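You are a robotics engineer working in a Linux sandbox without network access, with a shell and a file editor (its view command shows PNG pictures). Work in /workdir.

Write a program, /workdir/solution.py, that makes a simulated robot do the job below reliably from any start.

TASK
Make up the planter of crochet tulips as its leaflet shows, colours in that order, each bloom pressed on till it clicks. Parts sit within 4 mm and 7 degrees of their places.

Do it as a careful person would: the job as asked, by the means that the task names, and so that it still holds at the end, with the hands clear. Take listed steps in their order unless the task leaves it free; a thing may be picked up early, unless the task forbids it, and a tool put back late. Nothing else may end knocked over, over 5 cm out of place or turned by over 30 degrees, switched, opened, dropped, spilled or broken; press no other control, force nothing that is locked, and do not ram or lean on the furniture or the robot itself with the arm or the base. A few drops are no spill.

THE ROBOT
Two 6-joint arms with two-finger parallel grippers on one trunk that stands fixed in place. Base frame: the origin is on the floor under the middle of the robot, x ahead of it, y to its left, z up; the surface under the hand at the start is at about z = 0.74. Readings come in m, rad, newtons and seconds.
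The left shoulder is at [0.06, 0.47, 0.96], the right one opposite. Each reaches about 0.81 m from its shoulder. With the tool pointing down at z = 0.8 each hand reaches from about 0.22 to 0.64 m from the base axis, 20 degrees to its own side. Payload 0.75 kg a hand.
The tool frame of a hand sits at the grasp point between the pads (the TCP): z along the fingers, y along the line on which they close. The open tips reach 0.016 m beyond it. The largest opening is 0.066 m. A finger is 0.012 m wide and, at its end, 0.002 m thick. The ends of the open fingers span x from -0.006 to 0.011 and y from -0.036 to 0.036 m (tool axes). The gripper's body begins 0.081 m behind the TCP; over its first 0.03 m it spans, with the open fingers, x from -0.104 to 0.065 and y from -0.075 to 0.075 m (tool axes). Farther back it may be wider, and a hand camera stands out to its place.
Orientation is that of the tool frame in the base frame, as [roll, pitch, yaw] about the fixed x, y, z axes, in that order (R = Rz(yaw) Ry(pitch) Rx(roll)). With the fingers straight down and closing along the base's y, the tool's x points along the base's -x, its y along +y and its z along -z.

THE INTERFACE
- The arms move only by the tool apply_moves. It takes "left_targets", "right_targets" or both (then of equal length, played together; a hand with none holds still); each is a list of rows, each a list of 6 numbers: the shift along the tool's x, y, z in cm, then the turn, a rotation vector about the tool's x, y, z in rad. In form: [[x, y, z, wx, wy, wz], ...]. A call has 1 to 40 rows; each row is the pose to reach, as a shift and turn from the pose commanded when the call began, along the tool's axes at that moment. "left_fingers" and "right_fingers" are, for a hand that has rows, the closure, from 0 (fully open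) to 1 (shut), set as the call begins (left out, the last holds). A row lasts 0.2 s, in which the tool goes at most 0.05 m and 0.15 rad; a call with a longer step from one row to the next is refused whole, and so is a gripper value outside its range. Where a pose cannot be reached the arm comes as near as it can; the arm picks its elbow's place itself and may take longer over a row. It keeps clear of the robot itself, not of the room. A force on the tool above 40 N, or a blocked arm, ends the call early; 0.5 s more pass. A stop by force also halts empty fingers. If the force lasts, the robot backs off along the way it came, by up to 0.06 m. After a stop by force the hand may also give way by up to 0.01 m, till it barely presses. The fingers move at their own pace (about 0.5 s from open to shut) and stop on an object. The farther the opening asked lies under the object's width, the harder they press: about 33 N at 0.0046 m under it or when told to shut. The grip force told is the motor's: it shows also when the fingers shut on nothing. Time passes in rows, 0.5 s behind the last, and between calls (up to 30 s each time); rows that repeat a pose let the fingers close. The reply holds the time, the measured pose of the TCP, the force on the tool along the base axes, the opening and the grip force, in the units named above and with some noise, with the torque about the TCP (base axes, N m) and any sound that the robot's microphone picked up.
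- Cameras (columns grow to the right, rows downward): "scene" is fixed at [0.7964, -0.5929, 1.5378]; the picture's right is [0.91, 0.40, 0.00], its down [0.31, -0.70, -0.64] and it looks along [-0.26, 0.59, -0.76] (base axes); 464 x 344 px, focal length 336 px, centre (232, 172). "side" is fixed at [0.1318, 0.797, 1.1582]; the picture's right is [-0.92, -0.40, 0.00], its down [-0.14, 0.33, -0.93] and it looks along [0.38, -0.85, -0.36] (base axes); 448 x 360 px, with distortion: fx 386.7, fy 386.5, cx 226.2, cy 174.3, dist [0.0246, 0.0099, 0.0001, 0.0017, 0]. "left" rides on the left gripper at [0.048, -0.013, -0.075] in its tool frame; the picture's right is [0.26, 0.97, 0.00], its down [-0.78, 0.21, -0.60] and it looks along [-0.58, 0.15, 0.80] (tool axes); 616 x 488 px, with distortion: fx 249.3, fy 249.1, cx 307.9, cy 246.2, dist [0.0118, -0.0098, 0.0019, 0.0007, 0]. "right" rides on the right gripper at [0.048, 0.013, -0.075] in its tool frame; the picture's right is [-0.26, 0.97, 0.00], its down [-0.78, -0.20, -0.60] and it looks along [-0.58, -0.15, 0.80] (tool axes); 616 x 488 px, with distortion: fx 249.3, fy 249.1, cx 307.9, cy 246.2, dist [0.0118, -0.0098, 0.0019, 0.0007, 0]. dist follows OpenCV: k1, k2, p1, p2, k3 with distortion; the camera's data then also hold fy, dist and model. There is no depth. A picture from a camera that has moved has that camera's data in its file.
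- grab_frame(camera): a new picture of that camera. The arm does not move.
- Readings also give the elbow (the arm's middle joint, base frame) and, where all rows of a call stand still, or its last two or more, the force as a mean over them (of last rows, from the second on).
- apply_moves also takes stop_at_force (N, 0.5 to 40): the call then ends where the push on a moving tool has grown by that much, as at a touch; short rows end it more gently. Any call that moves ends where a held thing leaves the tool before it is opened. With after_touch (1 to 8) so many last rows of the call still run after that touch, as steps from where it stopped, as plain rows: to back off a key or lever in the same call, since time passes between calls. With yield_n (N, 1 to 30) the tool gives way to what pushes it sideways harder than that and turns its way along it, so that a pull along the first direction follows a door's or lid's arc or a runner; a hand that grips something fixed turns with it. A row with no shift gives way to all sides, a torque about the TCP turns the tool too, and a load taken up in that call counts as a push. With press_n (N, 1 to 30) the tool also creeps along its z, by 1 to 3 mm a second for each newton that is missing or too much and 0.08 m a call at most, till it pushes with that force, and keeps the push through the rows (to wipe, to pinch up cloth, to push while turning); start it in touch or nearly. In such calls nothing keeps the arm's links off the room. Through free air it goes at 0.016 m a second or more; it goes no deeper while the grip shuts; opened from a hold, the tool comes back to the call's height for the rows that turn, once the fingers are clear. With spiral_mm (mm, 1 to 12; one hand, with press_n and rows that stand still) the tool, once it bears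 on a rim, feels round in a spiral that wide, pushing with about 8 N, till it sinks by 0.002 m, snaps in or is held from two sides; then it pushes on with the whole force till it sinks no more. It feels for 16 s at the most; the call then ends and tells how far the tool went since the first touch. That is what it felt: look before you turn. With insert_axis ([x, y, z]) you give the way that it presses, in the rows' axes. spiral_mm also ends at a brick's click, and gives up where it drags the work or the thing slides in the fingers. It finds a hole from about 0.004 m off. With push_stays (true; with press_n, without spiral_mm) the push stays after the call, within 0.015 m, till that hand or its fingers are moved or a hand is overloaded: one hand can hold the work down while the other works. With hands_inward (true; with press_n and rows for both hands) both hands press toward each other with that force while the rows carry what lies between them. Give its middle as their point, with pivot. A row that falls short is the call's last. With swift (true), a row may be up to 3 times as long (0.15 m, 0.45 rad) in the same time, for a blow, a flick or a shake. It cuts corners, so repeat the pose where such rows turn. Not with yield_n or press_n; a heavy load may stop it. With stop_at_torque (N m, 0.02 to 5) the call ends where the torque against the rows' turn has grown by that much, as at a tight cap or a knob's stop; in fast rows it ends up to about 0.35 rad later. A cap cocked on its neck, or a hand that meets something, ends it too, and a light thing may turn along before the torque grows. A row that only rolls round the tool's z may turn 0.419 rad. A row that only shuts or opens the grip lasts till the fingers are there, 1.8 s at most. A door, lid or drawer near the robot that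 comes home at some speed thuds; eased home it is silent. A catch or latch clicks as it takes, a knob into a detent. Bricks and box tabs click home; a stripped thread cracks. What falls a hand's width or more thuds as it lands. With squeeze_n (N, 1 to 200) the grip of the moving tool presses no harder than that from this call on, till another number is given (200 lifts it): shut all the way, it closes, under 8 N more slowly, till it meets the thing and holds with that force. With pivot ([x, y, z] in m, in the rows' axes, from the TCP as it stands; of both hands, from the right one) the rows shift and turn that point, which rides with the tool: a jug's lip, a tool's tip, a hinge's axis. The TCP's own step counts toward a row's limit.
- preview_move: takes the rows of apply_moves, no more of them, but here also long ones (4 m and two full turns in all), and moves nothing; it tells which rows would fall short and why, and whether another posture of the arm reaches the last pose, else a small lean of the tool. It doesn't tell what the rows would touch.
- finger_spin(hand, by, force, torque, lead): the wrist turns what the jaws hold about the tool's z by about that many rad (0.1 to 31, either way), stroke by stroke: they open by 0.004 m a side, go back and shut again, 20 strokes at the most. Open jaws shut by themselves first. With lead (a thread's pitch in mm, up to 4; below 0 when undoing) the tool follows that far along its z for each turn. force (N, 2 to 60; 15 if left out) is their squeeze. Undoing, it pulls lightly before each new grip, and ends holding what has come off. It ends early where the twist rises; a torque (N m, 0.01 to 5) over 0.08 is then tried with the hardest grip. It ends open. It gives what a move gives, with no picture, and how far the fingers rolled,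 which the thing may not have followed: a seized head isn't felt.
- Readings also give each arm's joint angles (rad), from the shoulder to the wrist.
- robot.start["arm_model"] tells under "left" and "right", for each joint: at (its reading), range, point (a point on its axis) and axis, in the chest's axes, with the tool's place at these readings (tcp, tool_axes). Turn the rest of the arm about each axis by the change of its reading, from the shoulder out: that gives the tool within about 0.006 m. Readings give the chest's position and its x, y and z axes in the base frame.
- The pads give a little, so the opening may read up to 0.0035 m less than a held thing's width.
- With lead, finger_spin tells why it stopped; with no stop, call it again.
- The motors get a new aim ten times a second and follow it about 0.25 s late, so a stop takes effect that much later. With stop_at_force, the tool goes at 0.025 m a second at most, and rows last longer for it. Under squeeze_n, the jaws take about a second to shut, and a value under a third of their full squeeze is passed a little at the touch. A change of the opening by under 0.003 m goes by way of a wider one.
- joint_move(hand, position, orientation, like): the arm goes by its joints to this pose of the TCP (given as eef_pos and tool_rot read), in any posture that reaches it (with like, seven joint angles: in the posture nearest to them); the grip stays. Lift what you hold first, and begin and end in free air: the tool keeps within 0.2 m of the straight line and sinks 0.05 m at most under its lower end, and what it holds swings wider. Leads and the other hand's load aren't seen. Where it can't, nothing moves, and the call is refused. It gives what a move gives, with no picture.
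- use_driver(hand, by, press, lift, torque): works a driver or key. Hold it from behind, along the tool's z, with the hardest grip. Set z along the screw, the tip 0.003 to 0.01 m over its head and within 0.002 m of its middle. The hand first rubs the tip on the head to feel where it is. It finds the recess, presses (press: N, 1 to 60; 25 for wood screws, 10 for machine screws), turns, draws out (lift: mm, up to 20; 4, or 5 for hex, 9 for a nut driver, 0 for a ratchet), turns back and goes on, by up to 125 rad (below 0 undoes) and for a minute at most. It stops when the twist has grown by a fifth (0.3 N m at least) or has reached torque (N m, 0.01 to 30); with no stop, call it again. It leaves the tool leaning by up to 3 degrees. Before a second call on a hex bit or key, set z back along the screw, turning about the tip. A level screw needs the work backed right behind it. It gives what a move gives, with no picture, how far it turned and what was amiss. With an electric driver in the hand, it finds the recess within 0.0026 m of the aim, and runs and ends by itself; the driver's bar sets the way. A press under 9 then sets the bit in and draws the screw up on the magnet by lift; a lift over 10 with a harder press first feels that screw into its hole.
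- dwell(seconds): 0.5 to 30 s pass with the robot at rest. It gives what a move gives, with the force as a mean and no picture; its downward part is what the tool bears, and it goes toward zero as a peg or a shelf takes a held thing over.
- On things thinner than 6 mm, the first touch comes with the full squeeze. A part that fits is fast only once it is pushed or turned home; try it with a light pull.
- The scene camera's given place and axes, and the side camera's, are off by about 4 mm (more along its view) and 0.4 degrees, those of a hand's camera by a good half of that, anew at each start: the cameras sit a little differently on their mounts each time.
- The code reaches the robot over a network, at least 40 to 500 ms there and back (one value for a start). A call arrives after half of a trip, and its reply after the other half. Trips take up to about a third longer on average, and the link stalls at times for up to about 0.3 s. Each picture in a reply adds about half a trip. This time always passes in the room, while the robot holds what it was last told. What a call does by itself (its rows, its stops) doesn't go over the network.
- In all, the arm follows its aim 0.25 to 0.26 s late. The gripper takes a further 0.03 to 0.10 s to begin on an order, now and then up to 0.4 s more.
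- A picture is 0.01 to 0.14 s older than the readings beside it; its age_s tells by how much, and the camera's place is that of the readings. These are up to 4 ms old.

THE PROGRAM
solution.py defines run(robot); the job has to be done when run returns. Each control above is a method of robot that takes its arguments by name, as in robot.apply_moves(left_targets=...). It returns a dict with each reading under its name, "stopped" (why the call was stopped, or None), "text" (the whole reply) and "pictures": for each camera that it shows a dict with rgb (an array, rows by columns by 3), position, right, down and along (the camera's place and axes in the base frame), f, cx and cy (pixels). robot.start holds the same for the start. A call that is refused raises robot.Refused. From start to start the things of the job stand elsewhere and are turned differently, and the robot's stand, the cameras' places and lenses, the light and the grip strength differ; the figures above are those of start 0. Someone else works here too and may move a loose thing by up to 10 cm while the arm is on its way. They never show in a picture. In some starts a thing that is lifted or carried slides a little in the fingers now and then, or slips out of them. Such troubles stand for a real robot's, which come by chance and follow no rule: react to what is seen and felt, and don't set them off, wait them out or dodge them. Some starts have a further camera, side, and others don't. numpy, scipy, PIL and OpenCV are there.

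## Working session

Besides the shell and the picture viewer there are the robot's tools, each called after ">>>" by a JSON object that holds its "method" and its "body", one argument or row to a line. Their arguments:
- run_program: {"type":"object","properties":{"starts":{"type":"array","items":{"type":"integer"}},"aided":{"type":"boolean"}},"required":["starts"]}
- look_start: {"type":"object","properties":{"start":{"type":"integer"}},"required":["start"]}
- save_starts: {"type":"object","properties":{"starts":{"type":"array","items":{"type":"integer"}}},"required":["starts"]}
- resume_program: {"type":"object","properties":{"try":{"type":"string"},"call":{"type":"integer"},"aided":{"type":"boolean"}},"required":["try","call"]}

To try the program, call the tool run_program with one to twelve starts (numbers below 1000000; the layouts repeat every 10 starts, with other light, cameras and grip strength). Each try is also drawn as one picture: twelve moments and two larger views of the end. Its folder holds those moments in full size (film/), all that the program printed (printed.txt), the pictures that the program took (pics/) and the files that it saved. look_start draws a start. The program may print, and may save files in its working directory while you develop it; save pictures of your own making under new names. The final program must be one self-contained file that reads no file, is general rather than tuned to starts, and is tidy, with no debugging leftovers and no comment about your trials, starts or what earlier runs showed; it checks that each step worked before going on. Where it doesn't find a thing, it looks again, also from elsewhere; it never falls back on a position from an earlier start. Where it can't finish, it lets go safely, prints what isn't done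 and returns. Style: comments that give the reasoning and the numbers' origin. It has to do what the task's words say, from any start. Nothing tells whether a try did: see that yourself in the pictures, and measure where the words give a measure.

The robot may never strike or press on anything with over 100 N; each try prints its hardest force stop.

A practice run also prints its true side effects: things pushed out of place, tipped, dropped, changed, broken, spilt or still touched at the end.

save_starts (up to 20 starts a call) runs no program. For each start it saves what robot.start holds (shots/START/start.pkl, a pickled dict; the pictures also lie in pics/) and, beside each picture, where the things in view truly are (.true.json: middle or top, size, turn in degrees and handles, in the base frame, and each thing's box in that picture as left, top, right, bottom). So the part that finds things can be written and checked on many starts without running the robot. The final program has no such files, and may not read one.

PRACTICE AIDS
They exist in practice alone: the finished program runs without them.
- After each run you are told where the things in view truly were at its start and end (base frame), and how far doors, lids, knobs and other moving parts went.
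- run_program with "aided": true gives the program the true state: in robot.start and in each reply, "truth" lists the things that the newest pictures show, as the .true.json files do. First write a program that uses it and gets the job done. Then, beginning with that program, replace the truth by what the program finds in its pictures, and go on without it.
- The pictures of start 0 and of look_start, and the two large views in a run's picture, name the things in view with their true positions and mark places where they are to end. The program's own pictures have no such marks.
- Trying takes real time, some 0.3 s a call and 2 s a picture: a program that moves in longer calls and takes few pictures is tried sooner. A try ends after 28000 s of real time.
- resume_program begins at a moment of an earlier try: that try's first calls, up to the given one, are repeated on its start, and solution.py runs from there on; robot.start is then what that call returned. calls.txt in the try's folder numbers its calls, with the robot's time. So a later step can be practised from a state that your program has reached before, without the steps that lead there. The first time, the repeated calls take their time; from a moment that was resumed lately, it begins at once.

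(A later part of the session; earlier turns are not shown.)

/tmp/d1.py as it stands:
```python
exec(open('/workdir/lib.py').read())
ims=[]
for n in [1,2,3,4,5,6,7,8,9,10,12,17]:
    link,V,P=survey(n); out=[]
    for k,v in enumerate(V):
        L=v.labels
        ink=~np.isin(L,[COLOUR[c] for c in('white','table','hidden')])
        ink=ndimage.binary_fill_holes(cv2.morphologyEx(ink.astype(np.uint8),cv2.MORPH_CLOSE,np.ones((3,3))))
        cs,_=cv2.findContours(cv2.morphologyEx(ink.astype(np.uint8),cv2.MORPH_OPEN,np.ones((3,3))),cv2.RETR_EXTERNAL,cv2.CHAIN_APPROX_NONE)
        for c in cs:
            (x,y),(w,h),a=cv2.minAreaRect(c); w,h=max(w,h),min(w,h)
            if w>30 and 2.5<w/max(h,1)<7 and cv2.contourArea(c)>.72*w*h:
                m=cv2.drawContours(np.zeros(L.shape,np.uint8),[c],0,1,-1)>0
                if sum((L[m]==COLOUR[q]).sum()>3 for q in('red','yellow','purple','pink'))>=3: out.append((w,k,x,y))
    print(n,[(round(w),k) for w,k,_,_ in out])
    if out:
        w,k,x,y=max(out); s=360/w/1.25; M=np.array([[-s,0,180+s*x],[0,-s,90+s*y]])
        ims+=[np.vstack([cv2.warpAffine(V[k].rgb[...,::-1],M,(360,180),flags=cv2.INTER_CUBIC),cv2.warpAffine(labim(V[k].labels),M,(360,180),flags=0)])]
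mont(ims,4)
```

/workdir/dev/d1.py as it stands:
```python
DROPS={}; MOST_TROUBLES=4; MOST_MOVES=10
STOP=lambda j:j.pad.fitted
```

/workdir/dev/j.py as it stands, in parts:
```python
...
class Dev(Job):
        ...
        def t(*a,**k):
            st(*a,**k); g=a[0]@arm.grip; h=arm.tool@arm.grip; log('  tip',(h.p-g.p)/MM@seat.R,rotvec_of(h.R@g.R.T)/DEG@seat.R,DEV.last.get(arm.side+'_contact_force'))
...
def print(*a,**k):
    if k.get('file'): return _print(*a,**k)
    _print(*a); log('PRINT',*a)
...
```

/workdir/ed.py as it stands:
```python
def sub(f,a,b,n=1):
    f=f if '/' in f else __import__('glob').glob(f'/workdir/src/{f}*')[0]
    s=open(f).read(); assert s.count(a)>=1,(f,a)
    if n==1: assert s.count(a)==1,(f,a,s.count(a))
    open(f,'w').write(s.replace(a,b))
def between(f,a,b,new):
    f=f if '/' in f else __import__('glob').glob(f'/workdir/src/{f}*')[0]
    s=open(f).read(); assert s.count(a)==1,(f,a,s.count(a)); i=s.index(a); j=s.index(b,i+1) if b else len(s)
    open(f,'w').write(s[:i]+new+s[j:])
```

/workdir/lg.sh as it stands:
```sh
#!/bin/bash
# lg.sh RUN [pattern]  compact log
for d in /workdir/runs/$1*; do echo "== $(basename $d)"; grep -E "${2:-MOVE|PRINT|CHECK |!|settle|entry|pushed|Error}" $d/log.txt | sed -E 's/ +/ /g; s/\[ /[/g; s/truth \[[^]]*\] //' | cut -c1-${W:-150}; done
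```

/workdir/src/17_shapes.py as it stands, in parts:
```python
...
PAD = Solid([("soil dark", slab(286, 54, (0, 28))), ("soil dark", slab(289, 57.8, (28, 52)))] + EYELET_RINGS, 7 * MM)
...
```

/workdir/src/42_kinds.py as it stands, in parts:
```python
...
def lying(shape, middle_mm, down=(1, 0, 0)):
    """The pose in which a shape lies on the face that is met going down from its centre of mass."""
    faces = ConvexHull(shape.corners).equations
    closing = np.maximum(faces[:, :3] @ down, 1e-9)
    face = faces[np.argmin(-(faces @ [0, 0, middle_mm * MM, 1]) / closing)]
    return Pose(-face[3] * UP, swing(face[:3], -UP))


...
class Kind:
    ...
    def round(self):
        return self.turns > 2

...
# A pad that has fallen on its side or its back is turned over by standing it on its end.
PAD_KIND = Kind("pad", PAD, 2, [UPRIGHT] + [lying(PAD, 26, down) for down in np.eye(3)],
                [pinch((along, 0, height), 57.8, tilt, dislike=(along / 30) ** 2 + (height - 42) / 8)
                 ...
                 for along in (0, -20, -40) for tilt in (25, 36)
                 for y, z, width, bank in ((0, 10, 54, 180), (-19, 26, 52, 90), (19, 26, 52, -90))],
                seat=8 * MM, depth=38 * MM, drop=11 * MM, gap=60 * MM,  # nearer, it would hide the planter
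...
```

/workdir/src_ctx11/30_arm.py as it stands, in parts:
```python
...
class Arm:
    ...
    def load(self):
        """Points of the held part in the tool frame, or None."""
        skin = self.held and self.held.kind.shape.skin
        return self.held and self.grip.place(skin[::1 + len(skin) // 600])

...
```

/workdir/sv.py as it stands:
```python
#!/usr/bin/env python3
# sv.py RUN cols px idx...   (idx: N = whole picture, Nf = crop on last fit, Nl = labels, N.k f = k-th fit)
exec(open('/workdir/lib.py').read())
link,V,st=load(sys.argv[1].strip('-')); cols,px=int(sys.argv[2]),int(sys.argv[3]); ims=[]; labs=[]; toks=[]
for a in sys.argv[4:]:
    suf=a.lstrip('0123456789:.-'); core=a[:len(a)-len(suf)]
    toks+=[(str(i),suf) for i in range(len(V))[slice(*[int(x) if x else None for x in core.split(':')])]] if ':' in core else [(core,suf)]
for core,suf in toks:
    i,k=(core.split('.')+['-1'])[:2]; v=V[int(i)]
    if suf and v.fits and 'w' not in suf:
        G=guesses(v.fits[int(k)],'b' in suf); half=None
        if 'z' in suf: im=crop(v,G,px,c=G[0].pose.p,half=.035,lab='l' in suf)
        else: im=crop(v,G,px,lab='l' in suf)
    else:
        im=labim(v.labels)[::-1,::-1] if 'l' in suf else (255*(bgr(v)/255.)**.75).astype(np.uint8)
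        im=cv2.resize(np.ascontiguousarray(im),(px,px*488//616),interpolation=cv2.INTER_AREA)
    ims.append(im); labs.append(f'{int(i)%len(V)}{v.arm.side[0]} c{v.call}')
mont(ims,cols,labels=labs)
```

```bash
cd /workdir && export OMP_NUM_THREADS=1 OPENBLAS_NUM_THREADS=1 && W=170 ./lg.sh 052 'MOVE|PRINT|settle|fit|!' | head -40; grep -n "opening\|width" runs/052_start115/calls.txt | head -3; ./sv.py 052 3 440 0 1 0f 2 3 2f
```

```text
== 052_start115
[313 756s] MOVE pad right 4.2 from [64.1 -22.2] rest [51.8 -28.1] h-66 t144 at [0. 0. 10.]
[315 765s] fit [0] PAD a0.66 s188 d[-2.1 -2.6 0.1] r[-0.2 0. 0.3] q2.2
[324 781s] fit [1] PAD a0.63 s182 d[-0.5 -0.6 0.3] r[-0.1 0. 0.1] q2.1
[324 781s] PRINT Trouble: the hand missed the pad.
[325 787s] MOVE pad right 5.4 from [63.9 -22.5] rest [51.5 -30.3] h108 t144 at [-20. 0. 10.]
[327 794s] fit [2] PAD a0.73 s220 d[0.3 1. 0.3] r[-0.1 -0.1 0. ] q2.2
[336 810s] fit [3] PAD a0.79 s239 d[-0.3 -0.2 0.2] r[-0.1 -0.1 -0. ] q2.2
[336 810s] PRINT Trouble: the hand missed the pad.
[337 816s] MOVE pad right 5.1 from [63.9 -22.5] rest [49.6 -25.2] h-67 t144 at [-20. 0. 10.]
[339 823s] fit [4] PAD a0.74 s222 d[-0.2 0.1 0.2] r[-0.1 -0.1 0. ] q2.1
[347 838s] fit [5] PAD a0.70 s210 d[-1.9 0.3 0. ] r[-0.1 -0. 0. ] q2.2
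[347 838s] PRINT Trouble: the hand missed the pad.
[410 974s] MOVE found pad [63.8 -22.1 79.4] up [-0. -0. -1.] d[-1.9 -1.5 -1.4] yaw71.0 tilt180 z[0.74, 0.792]
[410 974s] MOVE pad right 6.3 from [63.8 -22.1] rest [51. -28.1] h-74 t144 at [0. 0. 10.]
[412 1009s] fit [36] PAD a0.71 s205 d[-1.2 -2.2 0. ] r[-0.2 0. 0. ] q2.1
[421 1025s] fit [37] PAD a0.72 s208 d[1.1 0.5 0.3] r[-0.1 -0. 0.2] q2.0
[421 1025s] PRINT Trouble: the hand missed the pad.
[422 1030s] MOVE pad right 5.6 from [63.8 -22.2] rest [50.4 -31.2] h106 t144 at [0. 0. 10.]
[424 1038s] fit [38] PAD a0.69 s198 d[-1.6 -1.9 -0.2] r[-0.1 0.1 0.1] q2.0
[433 1053s] fit [39] PAD a0.68 s198 d[0.7 1.5 0.3] r[0.1 -0. -0.1] q2.0
[433 1053s] PRINT Trouble: the hand missed the pad.
[433 1053s] PRINT Giving up: too much went wrong
```

View /workdir/v/m.png

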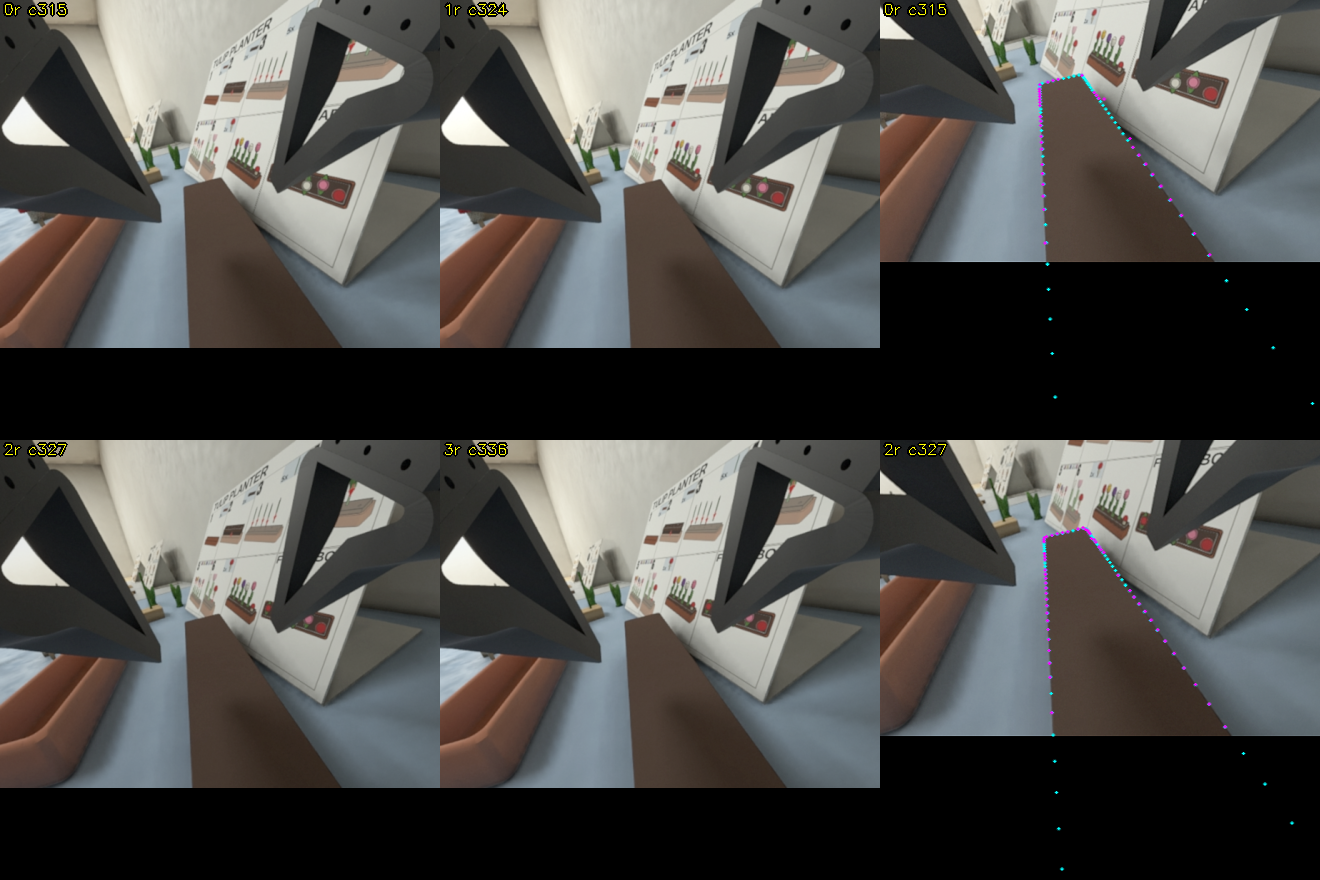

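```bash
cd /workdir && python3 - <<'E'
import pickle
d=pickle.load(open('/workdir/runs/051_start115/views.pkl','rb'))
print([(v['call'],round(v['opening']*1000,1)) for v in d['views'] if 312<v['call']<345])
print([t for t in d['views'][-1]['truth'] if 'pad' in t['name']])
E
```

```text
[(314, 65.8), (319, 58.5), (321, 58.2), (329, 66.0), (331, 66.0), (336, 58.8), (338, 58.5)]
[{'name': 'soil pad', 'centre': [0.643, -0.355, 0.766], 'size': [0.29, 0.058, 0.052], 'yaw': -34.0, 'tilt': 180, 'foot_top_z': [0.74, 0.792]}]
```

```bash
cd /workdir && python3 - <<'E'
from ed import *
sub('42','lying(PAD, 26, down)','lying(PAD, 40, down)')
sub('42','(0, 10, 54, 180)','(0, 10, 57.8, 180)')
E
./build.py dev/h.py dev/j.py dev/drop.py dev/d1.py
```

```text
(no output)
```

>>> {"method": "resume_program", "body": {
  "try": "051_start115",
  "call": 312,
  "aided": true
}}

```text
start 115: the program ran to its end; ended at 890 s after 57 calls; force stops 0; side effects: none; picture: runs/053_start115/film.png
truly, at the start (base frame, m): clay planter middle [0.59, -0.024, 0.763], turned 88.0 degrees; soil pad middle [0.339, -0.002, 0.766], turned 9.0 degrees; tulip stem middle [0.478, 0.177, 0.814], turned -90.0 degrees; leaf pair middle [0.345, 0.363, 0.776], turned -59.0 degrees; tulip stem middle [0.517, 0.176, 0.814], turned -90.0 degrees; leaf pair middle [0.304, 0.205, 0.776], turned -84.0 degrees; tulip stem middle [0.563, 0.174, 0.814], turned -90.0 degrees; leaf pair middle [0.734, 0.217, 0.776], turned 3.0 degrees; tulip stem middle [0.601, 0.176, 0.814], turned -90.0 degrees; leaf pair middle [0.547, 0.349, 0.776], turned 93.0 degrees; tulip stem middle [0.645, 0.173, 0.814], turned -90.0 degrees; leaf pair middle [0.676, 0.344, 0.776], turned 12.0 degrees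; crochet toadstool middle [0.438, 0.11, 0.769], turned 42.0 degrees; tulip bloom middle [0.301, -0.261, 0.76], turned 16.0 degrees; tulip bloom middle [0.329, -0.117, 0.76], turned 115.0 degrees; tulip bloom middle [0.441, -0.404, 0.76], turned 166.0 degrees
truly, at the end (base frame, m): clay planter middle [0.524, -0.028, 0.763], turned 72.0 degrees; soil pad middle [0.524, -0.028, 0.774], turned 72.0 degrees; tulip stem middle [0.478, 0.177, 0.814], turned -90.0 degrees; leaf pair middle [0.345, 0.363, 0.776], turned -59.0 degrees; tulip stem middle [0.517, 0.176, 0.814], turned -90.0 degrees; leaf pair middle [0.304, 0.205, 0.776], turned -84.0 degrees; tulip stem middle [0.563, 0.174, 0.814], turned -90.0 degrees; leaf pair middle [0.734, 0.217, 0.776], turned 3.0 degrees; tulip stem middle [0.601, 0.176, 0.814], turned -90.0 degrees; leaf pair middle [0.547, 0.349, 0.776], turned 93.0 degrees; tulip stem middle [0.645, 0.173, 0.814], turned -90.0 degrees; leaf pair middle [0.676, 0.344, 0.776], turned 12.0 degrees; crochet toadstool middle [0.438, 0.11, 0.769], turned 42.0 degrees; tulip bloom middle [0.301, -0.261, 0.76], turned 16.0 degrees; tulip bloom middle [0.329, -0.117, 0.76], turned 115.0 degrees; tulip bloom middle [0.441, -0.404, 0.76], turned 166.0 degrees
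Giving up: dev: stop
```

```bash
cd /workdir && W=170 ./lg.sh 053 'MOVE|PRINT|settle|fit|!|CHECK ' | head -40
```

```text
== 053_start115
[313 756s] MOVE pad right 4.2 from [64.1 -22.2] rest [51.8 -28.1] h-66 t144 at [0. 0. 10.]
[315 764s] fit [0] PAD a0.60 s171 d[-2.9 -3.1 0.1] r[-0.3 0. 0.4] q2.1
[330 795s] fit [3] PAD a0.92 s268 d[0.4 -0. 0.3] r[-0.2 -0.2 0.2] q0.8
[330 795s] MOVE pad right 1.2 from [51.9 -28.1] slot 0 [52.7 -2.7] h72 t45 at [0. 0. 49.]
[333 810s] fit [4] PAD a0.87 s331 d[0.9 0.2 0.6] r[-0.1 -0.1 0. ] q0.4
[344 836s] fit [6, 7] PAD a0.62 s519 d[0. -0.6 0.1] r[-0.2 -0.3 0. ] q0.3 PLANTER a0.99 s747 d[-1.2 0.2 -0.4] r[-0. -0.1 -0.3] q0.5
[346 842s] fit*21 [6, 7, 8] PAD a0.52 s749 d[-0.4 -1.2 -0.3] r[-0.2 0.1 -0.1] q0.3 PLANTER a0.97 s1419 d[-1.5 -0.1 -0.2] r[-0.1 0.1 -0.3] q0.4
[363 871s] fit [9, 10] PAD a0.91 s720 d[-0.5 -0.2 -6.3] r[-0.4 0.6 -0.1] q0.3
[367 877s] fit [11, 12] PAD a0.91 s930 d[-1.6 0.1 0.2] r[-0. -0.1 0.4] q0.4
[367 877s] CHECK 0 pad 0.3 True [-1. 0.1 0.5] [0.1 -0.2 0.1] d[-0.9 -1.2 -0.5] yaw72.0 tilt0 z[0.748, 0.8]
[368 884s] PRINT Giving up: dev: stop
```

```bash
cd /workdir && for d in runs/0[3-5]*; do [ -f $d/log.txt ] || continue; grep -q "MOVE DROP" $d/log.txt && continue; l=$(grep -n "slipped out" $d/log.txt | head -1 | cut -d: -f1); [ -n "$l" ] && { echo "$(basename $d): $(head -$l $d/log.txt | grep -E "MOVE" | sed -E 's/ +/ /g' | awk '{print $4,$5}' | tr '\n' ';') $(sed -n ${l}p $d/log.txt | cut -c1-80)"; }; done; echo; for d in runs/04[3-9]* runs/051*; do [ -f $d/log.txt ] || continue; echo "$(basename $d): $(grep -E "has left|not where" $d/log.txt | sed -E 's/.*PRINT (Trouble: the|The) //; s/ (has left its place|is not where it was).//' | uniq | tr '\n' ';')"; done | grep -v ": $" | tr '\n' ' '
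```

```text
038_start5: pad right;drag right;drag right;pad right; [253 517s] PRINT Trouble: the pad slipped out of the fingers.
043_start2: red bloom;drag left;pad right;pad left;pad left;pad left;pad left; [179 487s] PRINT Trouble: the pad slipped out of the fingers.
049_start100: yellow bloom;pad left; [100 236s] PRINT Trouble: the pad slipped out of the fingers.
049_start101: pad left;drag left;pad left;pad left;stem left;stem left;stem left;stem left;stem left;stem left;leaf pair;leaf pair;leaf pair;leaf pair;leaf pair;leaf pair;leaf pair;red bloom;red bloom;adjust 11;adjust 11; [730 1458s] PRINT Trouble: the red bloom slipped out of the fingers.
049_start107: yellow bloom;pad left; [94 202s] PRINT Trouble: the pad slipped out of the fingers.
051_start125: pad right; [77 171s] PRINT Trouble: the pad slipped out of the fingers.

044_start3: toadstool; 046_start10: white bloom; 046_start13: pink bloom; 046_start14: pink bloom; 046_start15: toadstool; 046_start16: pink bloom; 046_start19: pad; 049_start100: red bloom; 049_start104: pad; 049_start106: red bloom;place for the purple bloom; 049_start109: leaf pair; 051_start115: white bloom; 051_start119: yellow bloom; 051_start125: pink bloom;toadstool; 051_start126: white bloom; 
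```

```bash
cd /workdir && wc -l src/*.py && cat dry2.sh
```

```text
   286 src/10_kinematics.py
    45 src/15_colours.py
   152 src/17_shapes.py
   225 src/20_calibration.py
   275 src/30_arm.py
   157 src/40_fitting.py
   220 src/42_kinds.py
   178 src/45_finding.py
   317 src/50_planning.py
   198 src/60_bench.py
   323 src/70_handling.py
   284 src/80_job.py
   181 src/85_run.py
  2841 total
export OMP_NUM_THREADS=1 OPENBLAS_NUM_THREADS=1
timeout 560 python3 dev/dry.py 1 2 3 4 5 > /tmp/o1 2>&1 & timeout 560 python3 dev/dry.py 6 7 8 9 10 > /tmp/o2 2>&1; wait; cat /tmp/o1 /tmp/o2
```

```bash
cd /workdir && ./build.py && cat src/10_kinematics.py src/15_colours.py
```

```text
import contextlib
import itertools
from dataclasses import dataclass, field, replace
from functools import cached_property, lru_cache

import cv2
import numpy as np
from scipy import ndimage, sparse
from scipy.optimize import least_squares, linear_sum_assignment
from scipy.spatial import ConvexHull, cKDTree
from scipy.spatial.transform import Rotation

# ----------------------------------------------------------------------------
# Geometry helpers. Lengths are in m and angles in rad, in the base frame.
# ----------------------------------------------------------------------------

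MM = 1e-3
DEG = np.pi / 180
UP = np.array([0.0, 0.0, 1.0])
TABLE_Z = 0.74


def unit(v):
    v = np.asarray(v, float)
    return v / np.maximum(np.linalg.norm(v, axis=-1, keepdims=True), 1e-12)


def length(v):
    return np.linalg.norm(v, axis=-1)


def wrap(angle, period=2 * np.pi):
    return (angle + period / 2) % period - period / 2


def turn(rotvec):
    return Rotation.from_rotvec(rotvec).as_matrix()


def rotvec_of(R):
    return Rotation.from_matrix(R).as_rotvec()


def about(axis, angle):
    """Rotations about the x, y or z axis (0, 1, 2), for any array of angles."""
    c, s = np.cos(angle), np.sin(angle)
    i, j = (axis + 1) % 3, (axis + 2) % 3
    R = np.zeros(np.shape(angle) + (3, 3))
    R[..., axis, axis] = 1
    R[..., i, i], R[..., j, j], R[..., j, i], R[..., i, j] = c, c, s, -s
    return R


def apply(R, v):
    return np.einsum("...ij,...j->...i", R, v)


def transposed(R):
    return np.swapaxes(R, -1, -2)


def cross_matrix(v):
    return np.cross(np.eye(3), v[..., None, :])


def swing(a, b):
    """The smallest rotation that takes direction a to direction b."""
    axis = np.cross(a, b)
    if length(axis) < 1e-9:
        axis = np.cross(a, [1.0, 0.1, 0.0])
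    return turn(unit(axis) * angle_between(a, b))


def leaning(heading, tilt):
    """Tool axes: fingers down, then leant forward by tilt toward heading.

    The fingers close along a level line and the camera is on the underside,
    from where it sees the foot of a held part and what lies below it.
    """
    heading, tilt = np.broadcast_arrays(heading, tilt)
    return about(2, heading) @ about(1, np.pi - tilt)


@dataclass
class Pose:
    """Place and axes of a frame (or of an array of frames)."""
    p: np.ndarray
    R: np.ndarray

    def __matmul__(self, other):
        return Pose(self.p + apply(self.R, other.p), self.R @ other.R)

    def __getitem__(self, index):
        return Pose(self.p[index], self.R[index])

    def inverse(self):
        return Pose(-apply(transposed(self.R), self.p), transposed(self.R))

    def place(self, points):
        """Points given in this frame, in the outer frame."""
        return np.asarray(points) @ transposed(self.R) + self.p[..., None, :] \
            if np.ndim(points) > 1 else apply(self.R, np.asarray(points, float)) + self.p

    def local(self, points):
        return (np.asarray(points) - self.p) @ self.R

    def shifted(self, shift):
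        p = self.p + shift
        return Pose(p, np.broadcast_to(self.R, p.shape + (3,)))

    def nudged(self, step):
        """Shifted by step[:3] and turned about its own origin by step[3:]."""
        return Pose(self.p + step[:3], turn(step[3:]) @ self.R)

    def toward(self, goal, share):
        share = np.asarray(share, float)[..., None]
        return Pose(self.p + share * (goal.p - self.p),
                    turn(share * rotvec_of(goal.R @ self.R.T)) @ self.R)


def standing(x, y, yaw=0.0, z=TABLE_Z):
    x, y, yaw, z = np.broadcast_arrays(x, y, yaw, z)
    return Pose(np.stack([x, y, z], -1).astype(float), about(2, yaw))


def stacked(poses, axis=0):
    return Pose(np.stack([pose.p for pose in poses], axis), np.stack([pose.R for pose in poses], axis))


def yaw_of(pose):
    return np.arctan2(pose.R[..., 1, 0], pose.R[..., 0, 0])


def angle_between(a, b):
    return np.arctan2(length(np.cross(a, b)), (a * b).sum(-1))


# ----------------------------------------------------------------------------
# The arm's kinematics, and how its readings differ from the truth
# ----------------------------------------------------------------------------

JOINTS = [0, 1, 3, 4, 5, 6]  # the third of the seven readings is a dummy

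# What is unknown about an arm at each start, with its likely size. The task
# gives 2 to 6 degrees for the hand (mostly in the wrist's three joints) and a
# good half of 4 mm and 0.4 degrees for the camera's seat.
OFFSETS, FLEX, BASE_SHIFT, BASE_TILT = slice(0, 6), slice(6, 9), slice(9, 12), slice(12, 14)
CAMERA_SHIFT, CAMERA_TURN = slice(14, 17), slice(17, 20)
ERROR_SIZES = np.r_[np.array([1.5, 1, 1.5, 4, 4, 4]) * DEG, [0.1 * DEG, 0.15 * DEG, 0.3 * DEG],
                    [4 * MM] * 3, [0.2 * DEG] * 2, [3 * MM] * 3, [0.25 * DEG] * 3]


class Chain:
    """Six joints: swivel, shoulder, elbow, forearm twist, wrist bend, roll.

    All functions take arrays of postures or poses. "Read" angles are what the
    motors report; "true" angles have the calibrated errors added.
    """

    def __init__(self, start, side):
        model = start["arm_model"][side]
        point, axis = (np.array(model[key], float)[JOINTS] for key in ("point", "axis"))
        tcp, at = np.array(model["tcp"]), np.array(model["at"])[JOINTS]
        # The left arm mirrors the right: its axial joints count the other way.
        forward = [UP, axis[1], axis[2], point[4] - point[2], axis[4], tcp - point[4]]
        self.sign = np.sign((axis * forward).sum(1))
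        self.limits = np.sort(np.array(model["range"])[JOINTS] * self.sign[:, None], axis=1)
        self.shoulder = point[1] + np.round(start["chest position"], 3)
        self.upper, self.fore = length(point[2] - point[1]), length(point[4] - point[2])
        self.hand = length(tcp - point[4])
        # The upper arm is cranked: it leans by this much at a reading of zero.
        upper = about(2, -self.sign[0] * at[0]) @ (point[2] - point[1])
        self.crank = np.arctan2(upper[0], upper[2]) - at[1]
        self.errors = np.zeros(len(ERROR_SIZES))
        self.anchor = Pose(np.zeros(3), np.eye(3))  # puts the table level at TABLE_Z
        picture = start["pictures"][side]
        axes = np.array([picture["right"], picture["down"], picture["along"]]).T
        camera = Pose(np.array(picture["position"]), Rotation.from_matrix(axes).as_matrix())
        self.nominal_mount = tool_reading(start, side).inverse() @ camera

    def links(self, q):
        """Elbow, wrist, tool pose and joint axes of the faultless arm."""
        q = np.asarray(q, float)
        swivel = about(2, q[..., 0])
        upper = swivel @ about(1, q[..., 1] + self.crank)
        fore = swivel @ about(1, q[..., 1] + q[..., 2])
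        twisted = fore @ about(2, q[..., 3])
        R = twisted @ about(1, q[..., 4]) @ about(2, q[..., 5])
        elbow = self.shoulder + self.upper * upper[..., 2]
        wrist = elbow + self.fore * fore[..., 2]
        axes = np.stack([swivel[..., 2], swivel[..., 1], swivel[..., 1],
                         fore[..., 2], twisted[..., 1], R[..., 2]], axis=-2)
        return elbow, wrist, Pose(wrist + self.hand * R[..., 2], R), axes

    def nominal(self, q):
        return self.links(q)[2]

    def jacobian(self, q):
        elbow, wrist, tool, axes = self.links(q)
        pivots = np.array([self.shoulder, self.shoulder, elbow, wrist, wrist, wrist])
        return np.c_[np.cross(axes, tool.p - pivots), axes].T

    def weight_torque(self, q):
        """Gravity's torque on each joint (N m), for three links of about 0.8 kg each."""
        elbow, wrist, tool, axes = self.links(q)
        upper, fore, hand = elbow - self.shoulder, wrist - elbow, 0.4 * (tool.p - wrist)
        levers = np.stack([2.5 * upper + 1.5 * fore + hand] * 2 + [1.5 * fore + hand] + [hand] * 3, axis=-2)
        return 7.8 * (axes[..., 1] * levers[..., 0] - axes[..., 0] * levers[..., 1])

    def _misreading(self, q, errors):
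        flex = np.zeros(6)
        flex[[1, 2, 4]] = errors[FLEX]
        return errors[OFFSETS] + flex * self.weight_torque(q)

    def _base(self, errors):
        R = turn(np.r_[errors[BASE_TILT], 0])
        return self.anchor @ Pose(self.shoulder + errors[BASE_SHIFT] - R @ self.shoulder, R)

    def mount(self, errors=None):
        """The hand camera's pose in the tool frame."""
        errors = self.errors if errors is None else errors
        return self.nominal_mount.nudged(np.r_[errors[CAMERA_SHIFT], errors[CAMERA_TURN]])

    def tool(self, q, errors=None):
        """Where the tool truly is at these read angles."""
        errors = self.errors if errors is None else errors
        return self._base(errors) @ self.nominal(q + self._misreading(q, errors))

    def camera(self, q, errors=None):
        return self.tool(q, errors) @ self.mount(errors)

    def solve(self, pose):
        """Read angles that truly put the tool at pose."""
        true = self.solve_nominal(self._base(self.errors).inverse() @ pose)
        return true - self._misreading(true - self.errors[OFFSETS], self.errors)

    def solve_nominal(self, pose):
        """The faultless arm's posture for a pose: elbow up, wrist bend positive."""
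        wrist = pose.p - self.hand * pose.R[..., 2] - self.shoulder
        swivel = np.arctan2(wrist[..., 1], wrist[..., 0])
        a, b, c = self.upper, self.fore, length(wrist)
        bend = np.arccos(np.clip((c * c - a * a - b * b) / (2 * a * b), -1, 1))
        lean = (np.arctan2(length(wrist[..., :2]), wrist[..., 2])
                - np.arctan2(b * np.sin(bend), a + b * np.cos(bend)))
        W = transposed(about(2, swivel) @ about(1, lean + bend)) @ pose.R
        return np.stack([swivel, lean - self.crank, bend + self.crank,
                         np.arctan2(W[..., 1, 2], W[..., 0, 2]),
                         np.arccos(np.clip(W[..., 2, 2], -1, 1)),
                         np.arctan2(W[..., 2, 1], -W[..., 2, 0])], axis=-1)

    def _leeway(self, q):
        """How far (rad) a posture is from the shoulder's stop, the other stops, a straight elbow and a straight wrist."""
        least = np.minimum(q, q + self.errors[OFFSETS])
        stops = np.minimum(q - self.limits[:, 0], self.limits[:, 1] - q)
        return np.stack([stops[..., 1], np.delete(stops, 1, axis=-1).min(-1),
                         least[..., 2] - self.crank, least[..., 4]], axis=-1)

    def possible(self, q):
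        return (self._leeway(q) > [-0.01, 0.02, 0.25, 0.07]).all(-1)

    def strain(self, q):
        """0 for an easy posture, 5 at the edge of those to plan with, inf beyond it.

        Near a straight elbow friction reads as a large force and stops the arm;
        near a straight wrist the forearm and the hand spin against each other.
        The farthest parts can be had only with the shoulder almost at its stop.
        """
        edge, easy = np.array([0.0, 0.1, 0.35, 0.12]), np.array([0.2, 0.45, 1.0, 0.6])
        short = np.maximum(easy - self._leeway(q), 0) / (easy - edge)
        return np.where(short.max(-1) > 1, np.inf, (short ** 2 + 4 * short ** 8).sum(-1))

    def read(self, reply, side):
        """Joint angles from a reply: the TCP is told more finely than they are."""
        coarse = self.sign * np.array(reply[side + "_joint angles"])[JOINTS]
        told, model = tool_reading(reply, side), self.nominal(coarse)
        miss = np.r_[told.p - model.p, rotvec_of(told.R @ model.R.T)]
        weight = 1 / np.array([0.1 * MM] * 3 + [0.6e-3] * 3)
        rows = np.vstack([self.jacobian(coarse) * weight[:, None], np.eye(6) / 0.7e-3])
        return coarse + np.linalg.lstsq(rows, np.r_[miss * weight, np.zeros(6)], rcond=None)[0]


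def tool_reading(reply, side):
    return Pose(np.array(reply[side + "_eef_pos"], float),
                Rotation.from_euler("xyz", reply[side + "_tool_rot"]).as_matrix())




# ----------------------------------------------------------------------------
# Colours
# ----------------------------------------------------------------------------

# Each material's range of hue (degrees), saturation and brightness, in a picture
# that is balanced so that the dark grey fingers read FINGER_GREY. The last that
# fits wins.
FINGER_GREY = 0.17
MATERIALS = {
    "other": ((-180, 180), (0, 1), (0, 9)),
    "white": ((-180, 180), (0, 0.2), (0.36, 9)),
    "dark": ((-180, 180), (0, 1), (0, 0.36)),
    "shade": ((-180, -120), (0.17, 0.6), (0.1, 0.3)),  # on the table
    "table": ((-180, -120), (0.1, 0.45), (0.3, 9)),
    "purple": ((-115, -60), (0.33, 1), (0.1, 9)),
    "pink": ((-55, -10), (0.24, 0.7), (0.25, 9)),
    "soil": ((10, 29), (0.33, 1), (0.07, 0.62)),
    "clay": ((4, 20), (0.3, 1), (0.25, 9)),
    "wood": ((29, 52), (0.22, 0.7), (0.16, 9)),
    "red": ((-12, 7), (0.56, 1), (0.15, 9)),
    "yellow": ((38, 66), (0.62, 1), (0.2, 9)),
    "green": ((68, 160), (0.28, 1), (0.09, 9)),
}
COLOUR = {name: k for k, name in enumerate([*MATERIALS, "hidden"])}


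def label_colours(rgb, grey, hands):
    """The index of each pixel's material.

    grey is how this camera shows its fingers; hands masks where a hand may be.
    """
    balanced = cv2.GaussianBlur(rgb.astype(np.float32), (0, 0), 0.6) * np.float32(FINGER_GREY / grey)
    hsv = cv2.cvtColor(balanced, cv2.COLOR_RGB2HSV)
    hsv[..., 0] = wrap(hsv[..., 0], 360)
    labels = np.zeros(rgb.shape[:2], np.uint8)
    for k, ranges in enumerate(MATERIALS.values()):
        low, high = np.array(ranges, float).T
        labels[cv2.inRange(hsv, low, high) > 0] = k
    # Where red is burnt out, white paper takes on the table's hue.
    burnt = cv2.dilate(cv2.blur(rgb[..., 0], (3, 3)), np.ones((7, 7))) > 244
    labels[burnt & (labels == COLOUR["table"])] = COLOUR["white"]
    labels[hands & (hsv[..., 2] < 0.55) & (labels <= COLOUR["table"])] = COLOUR["hidden"]
    return labels
```

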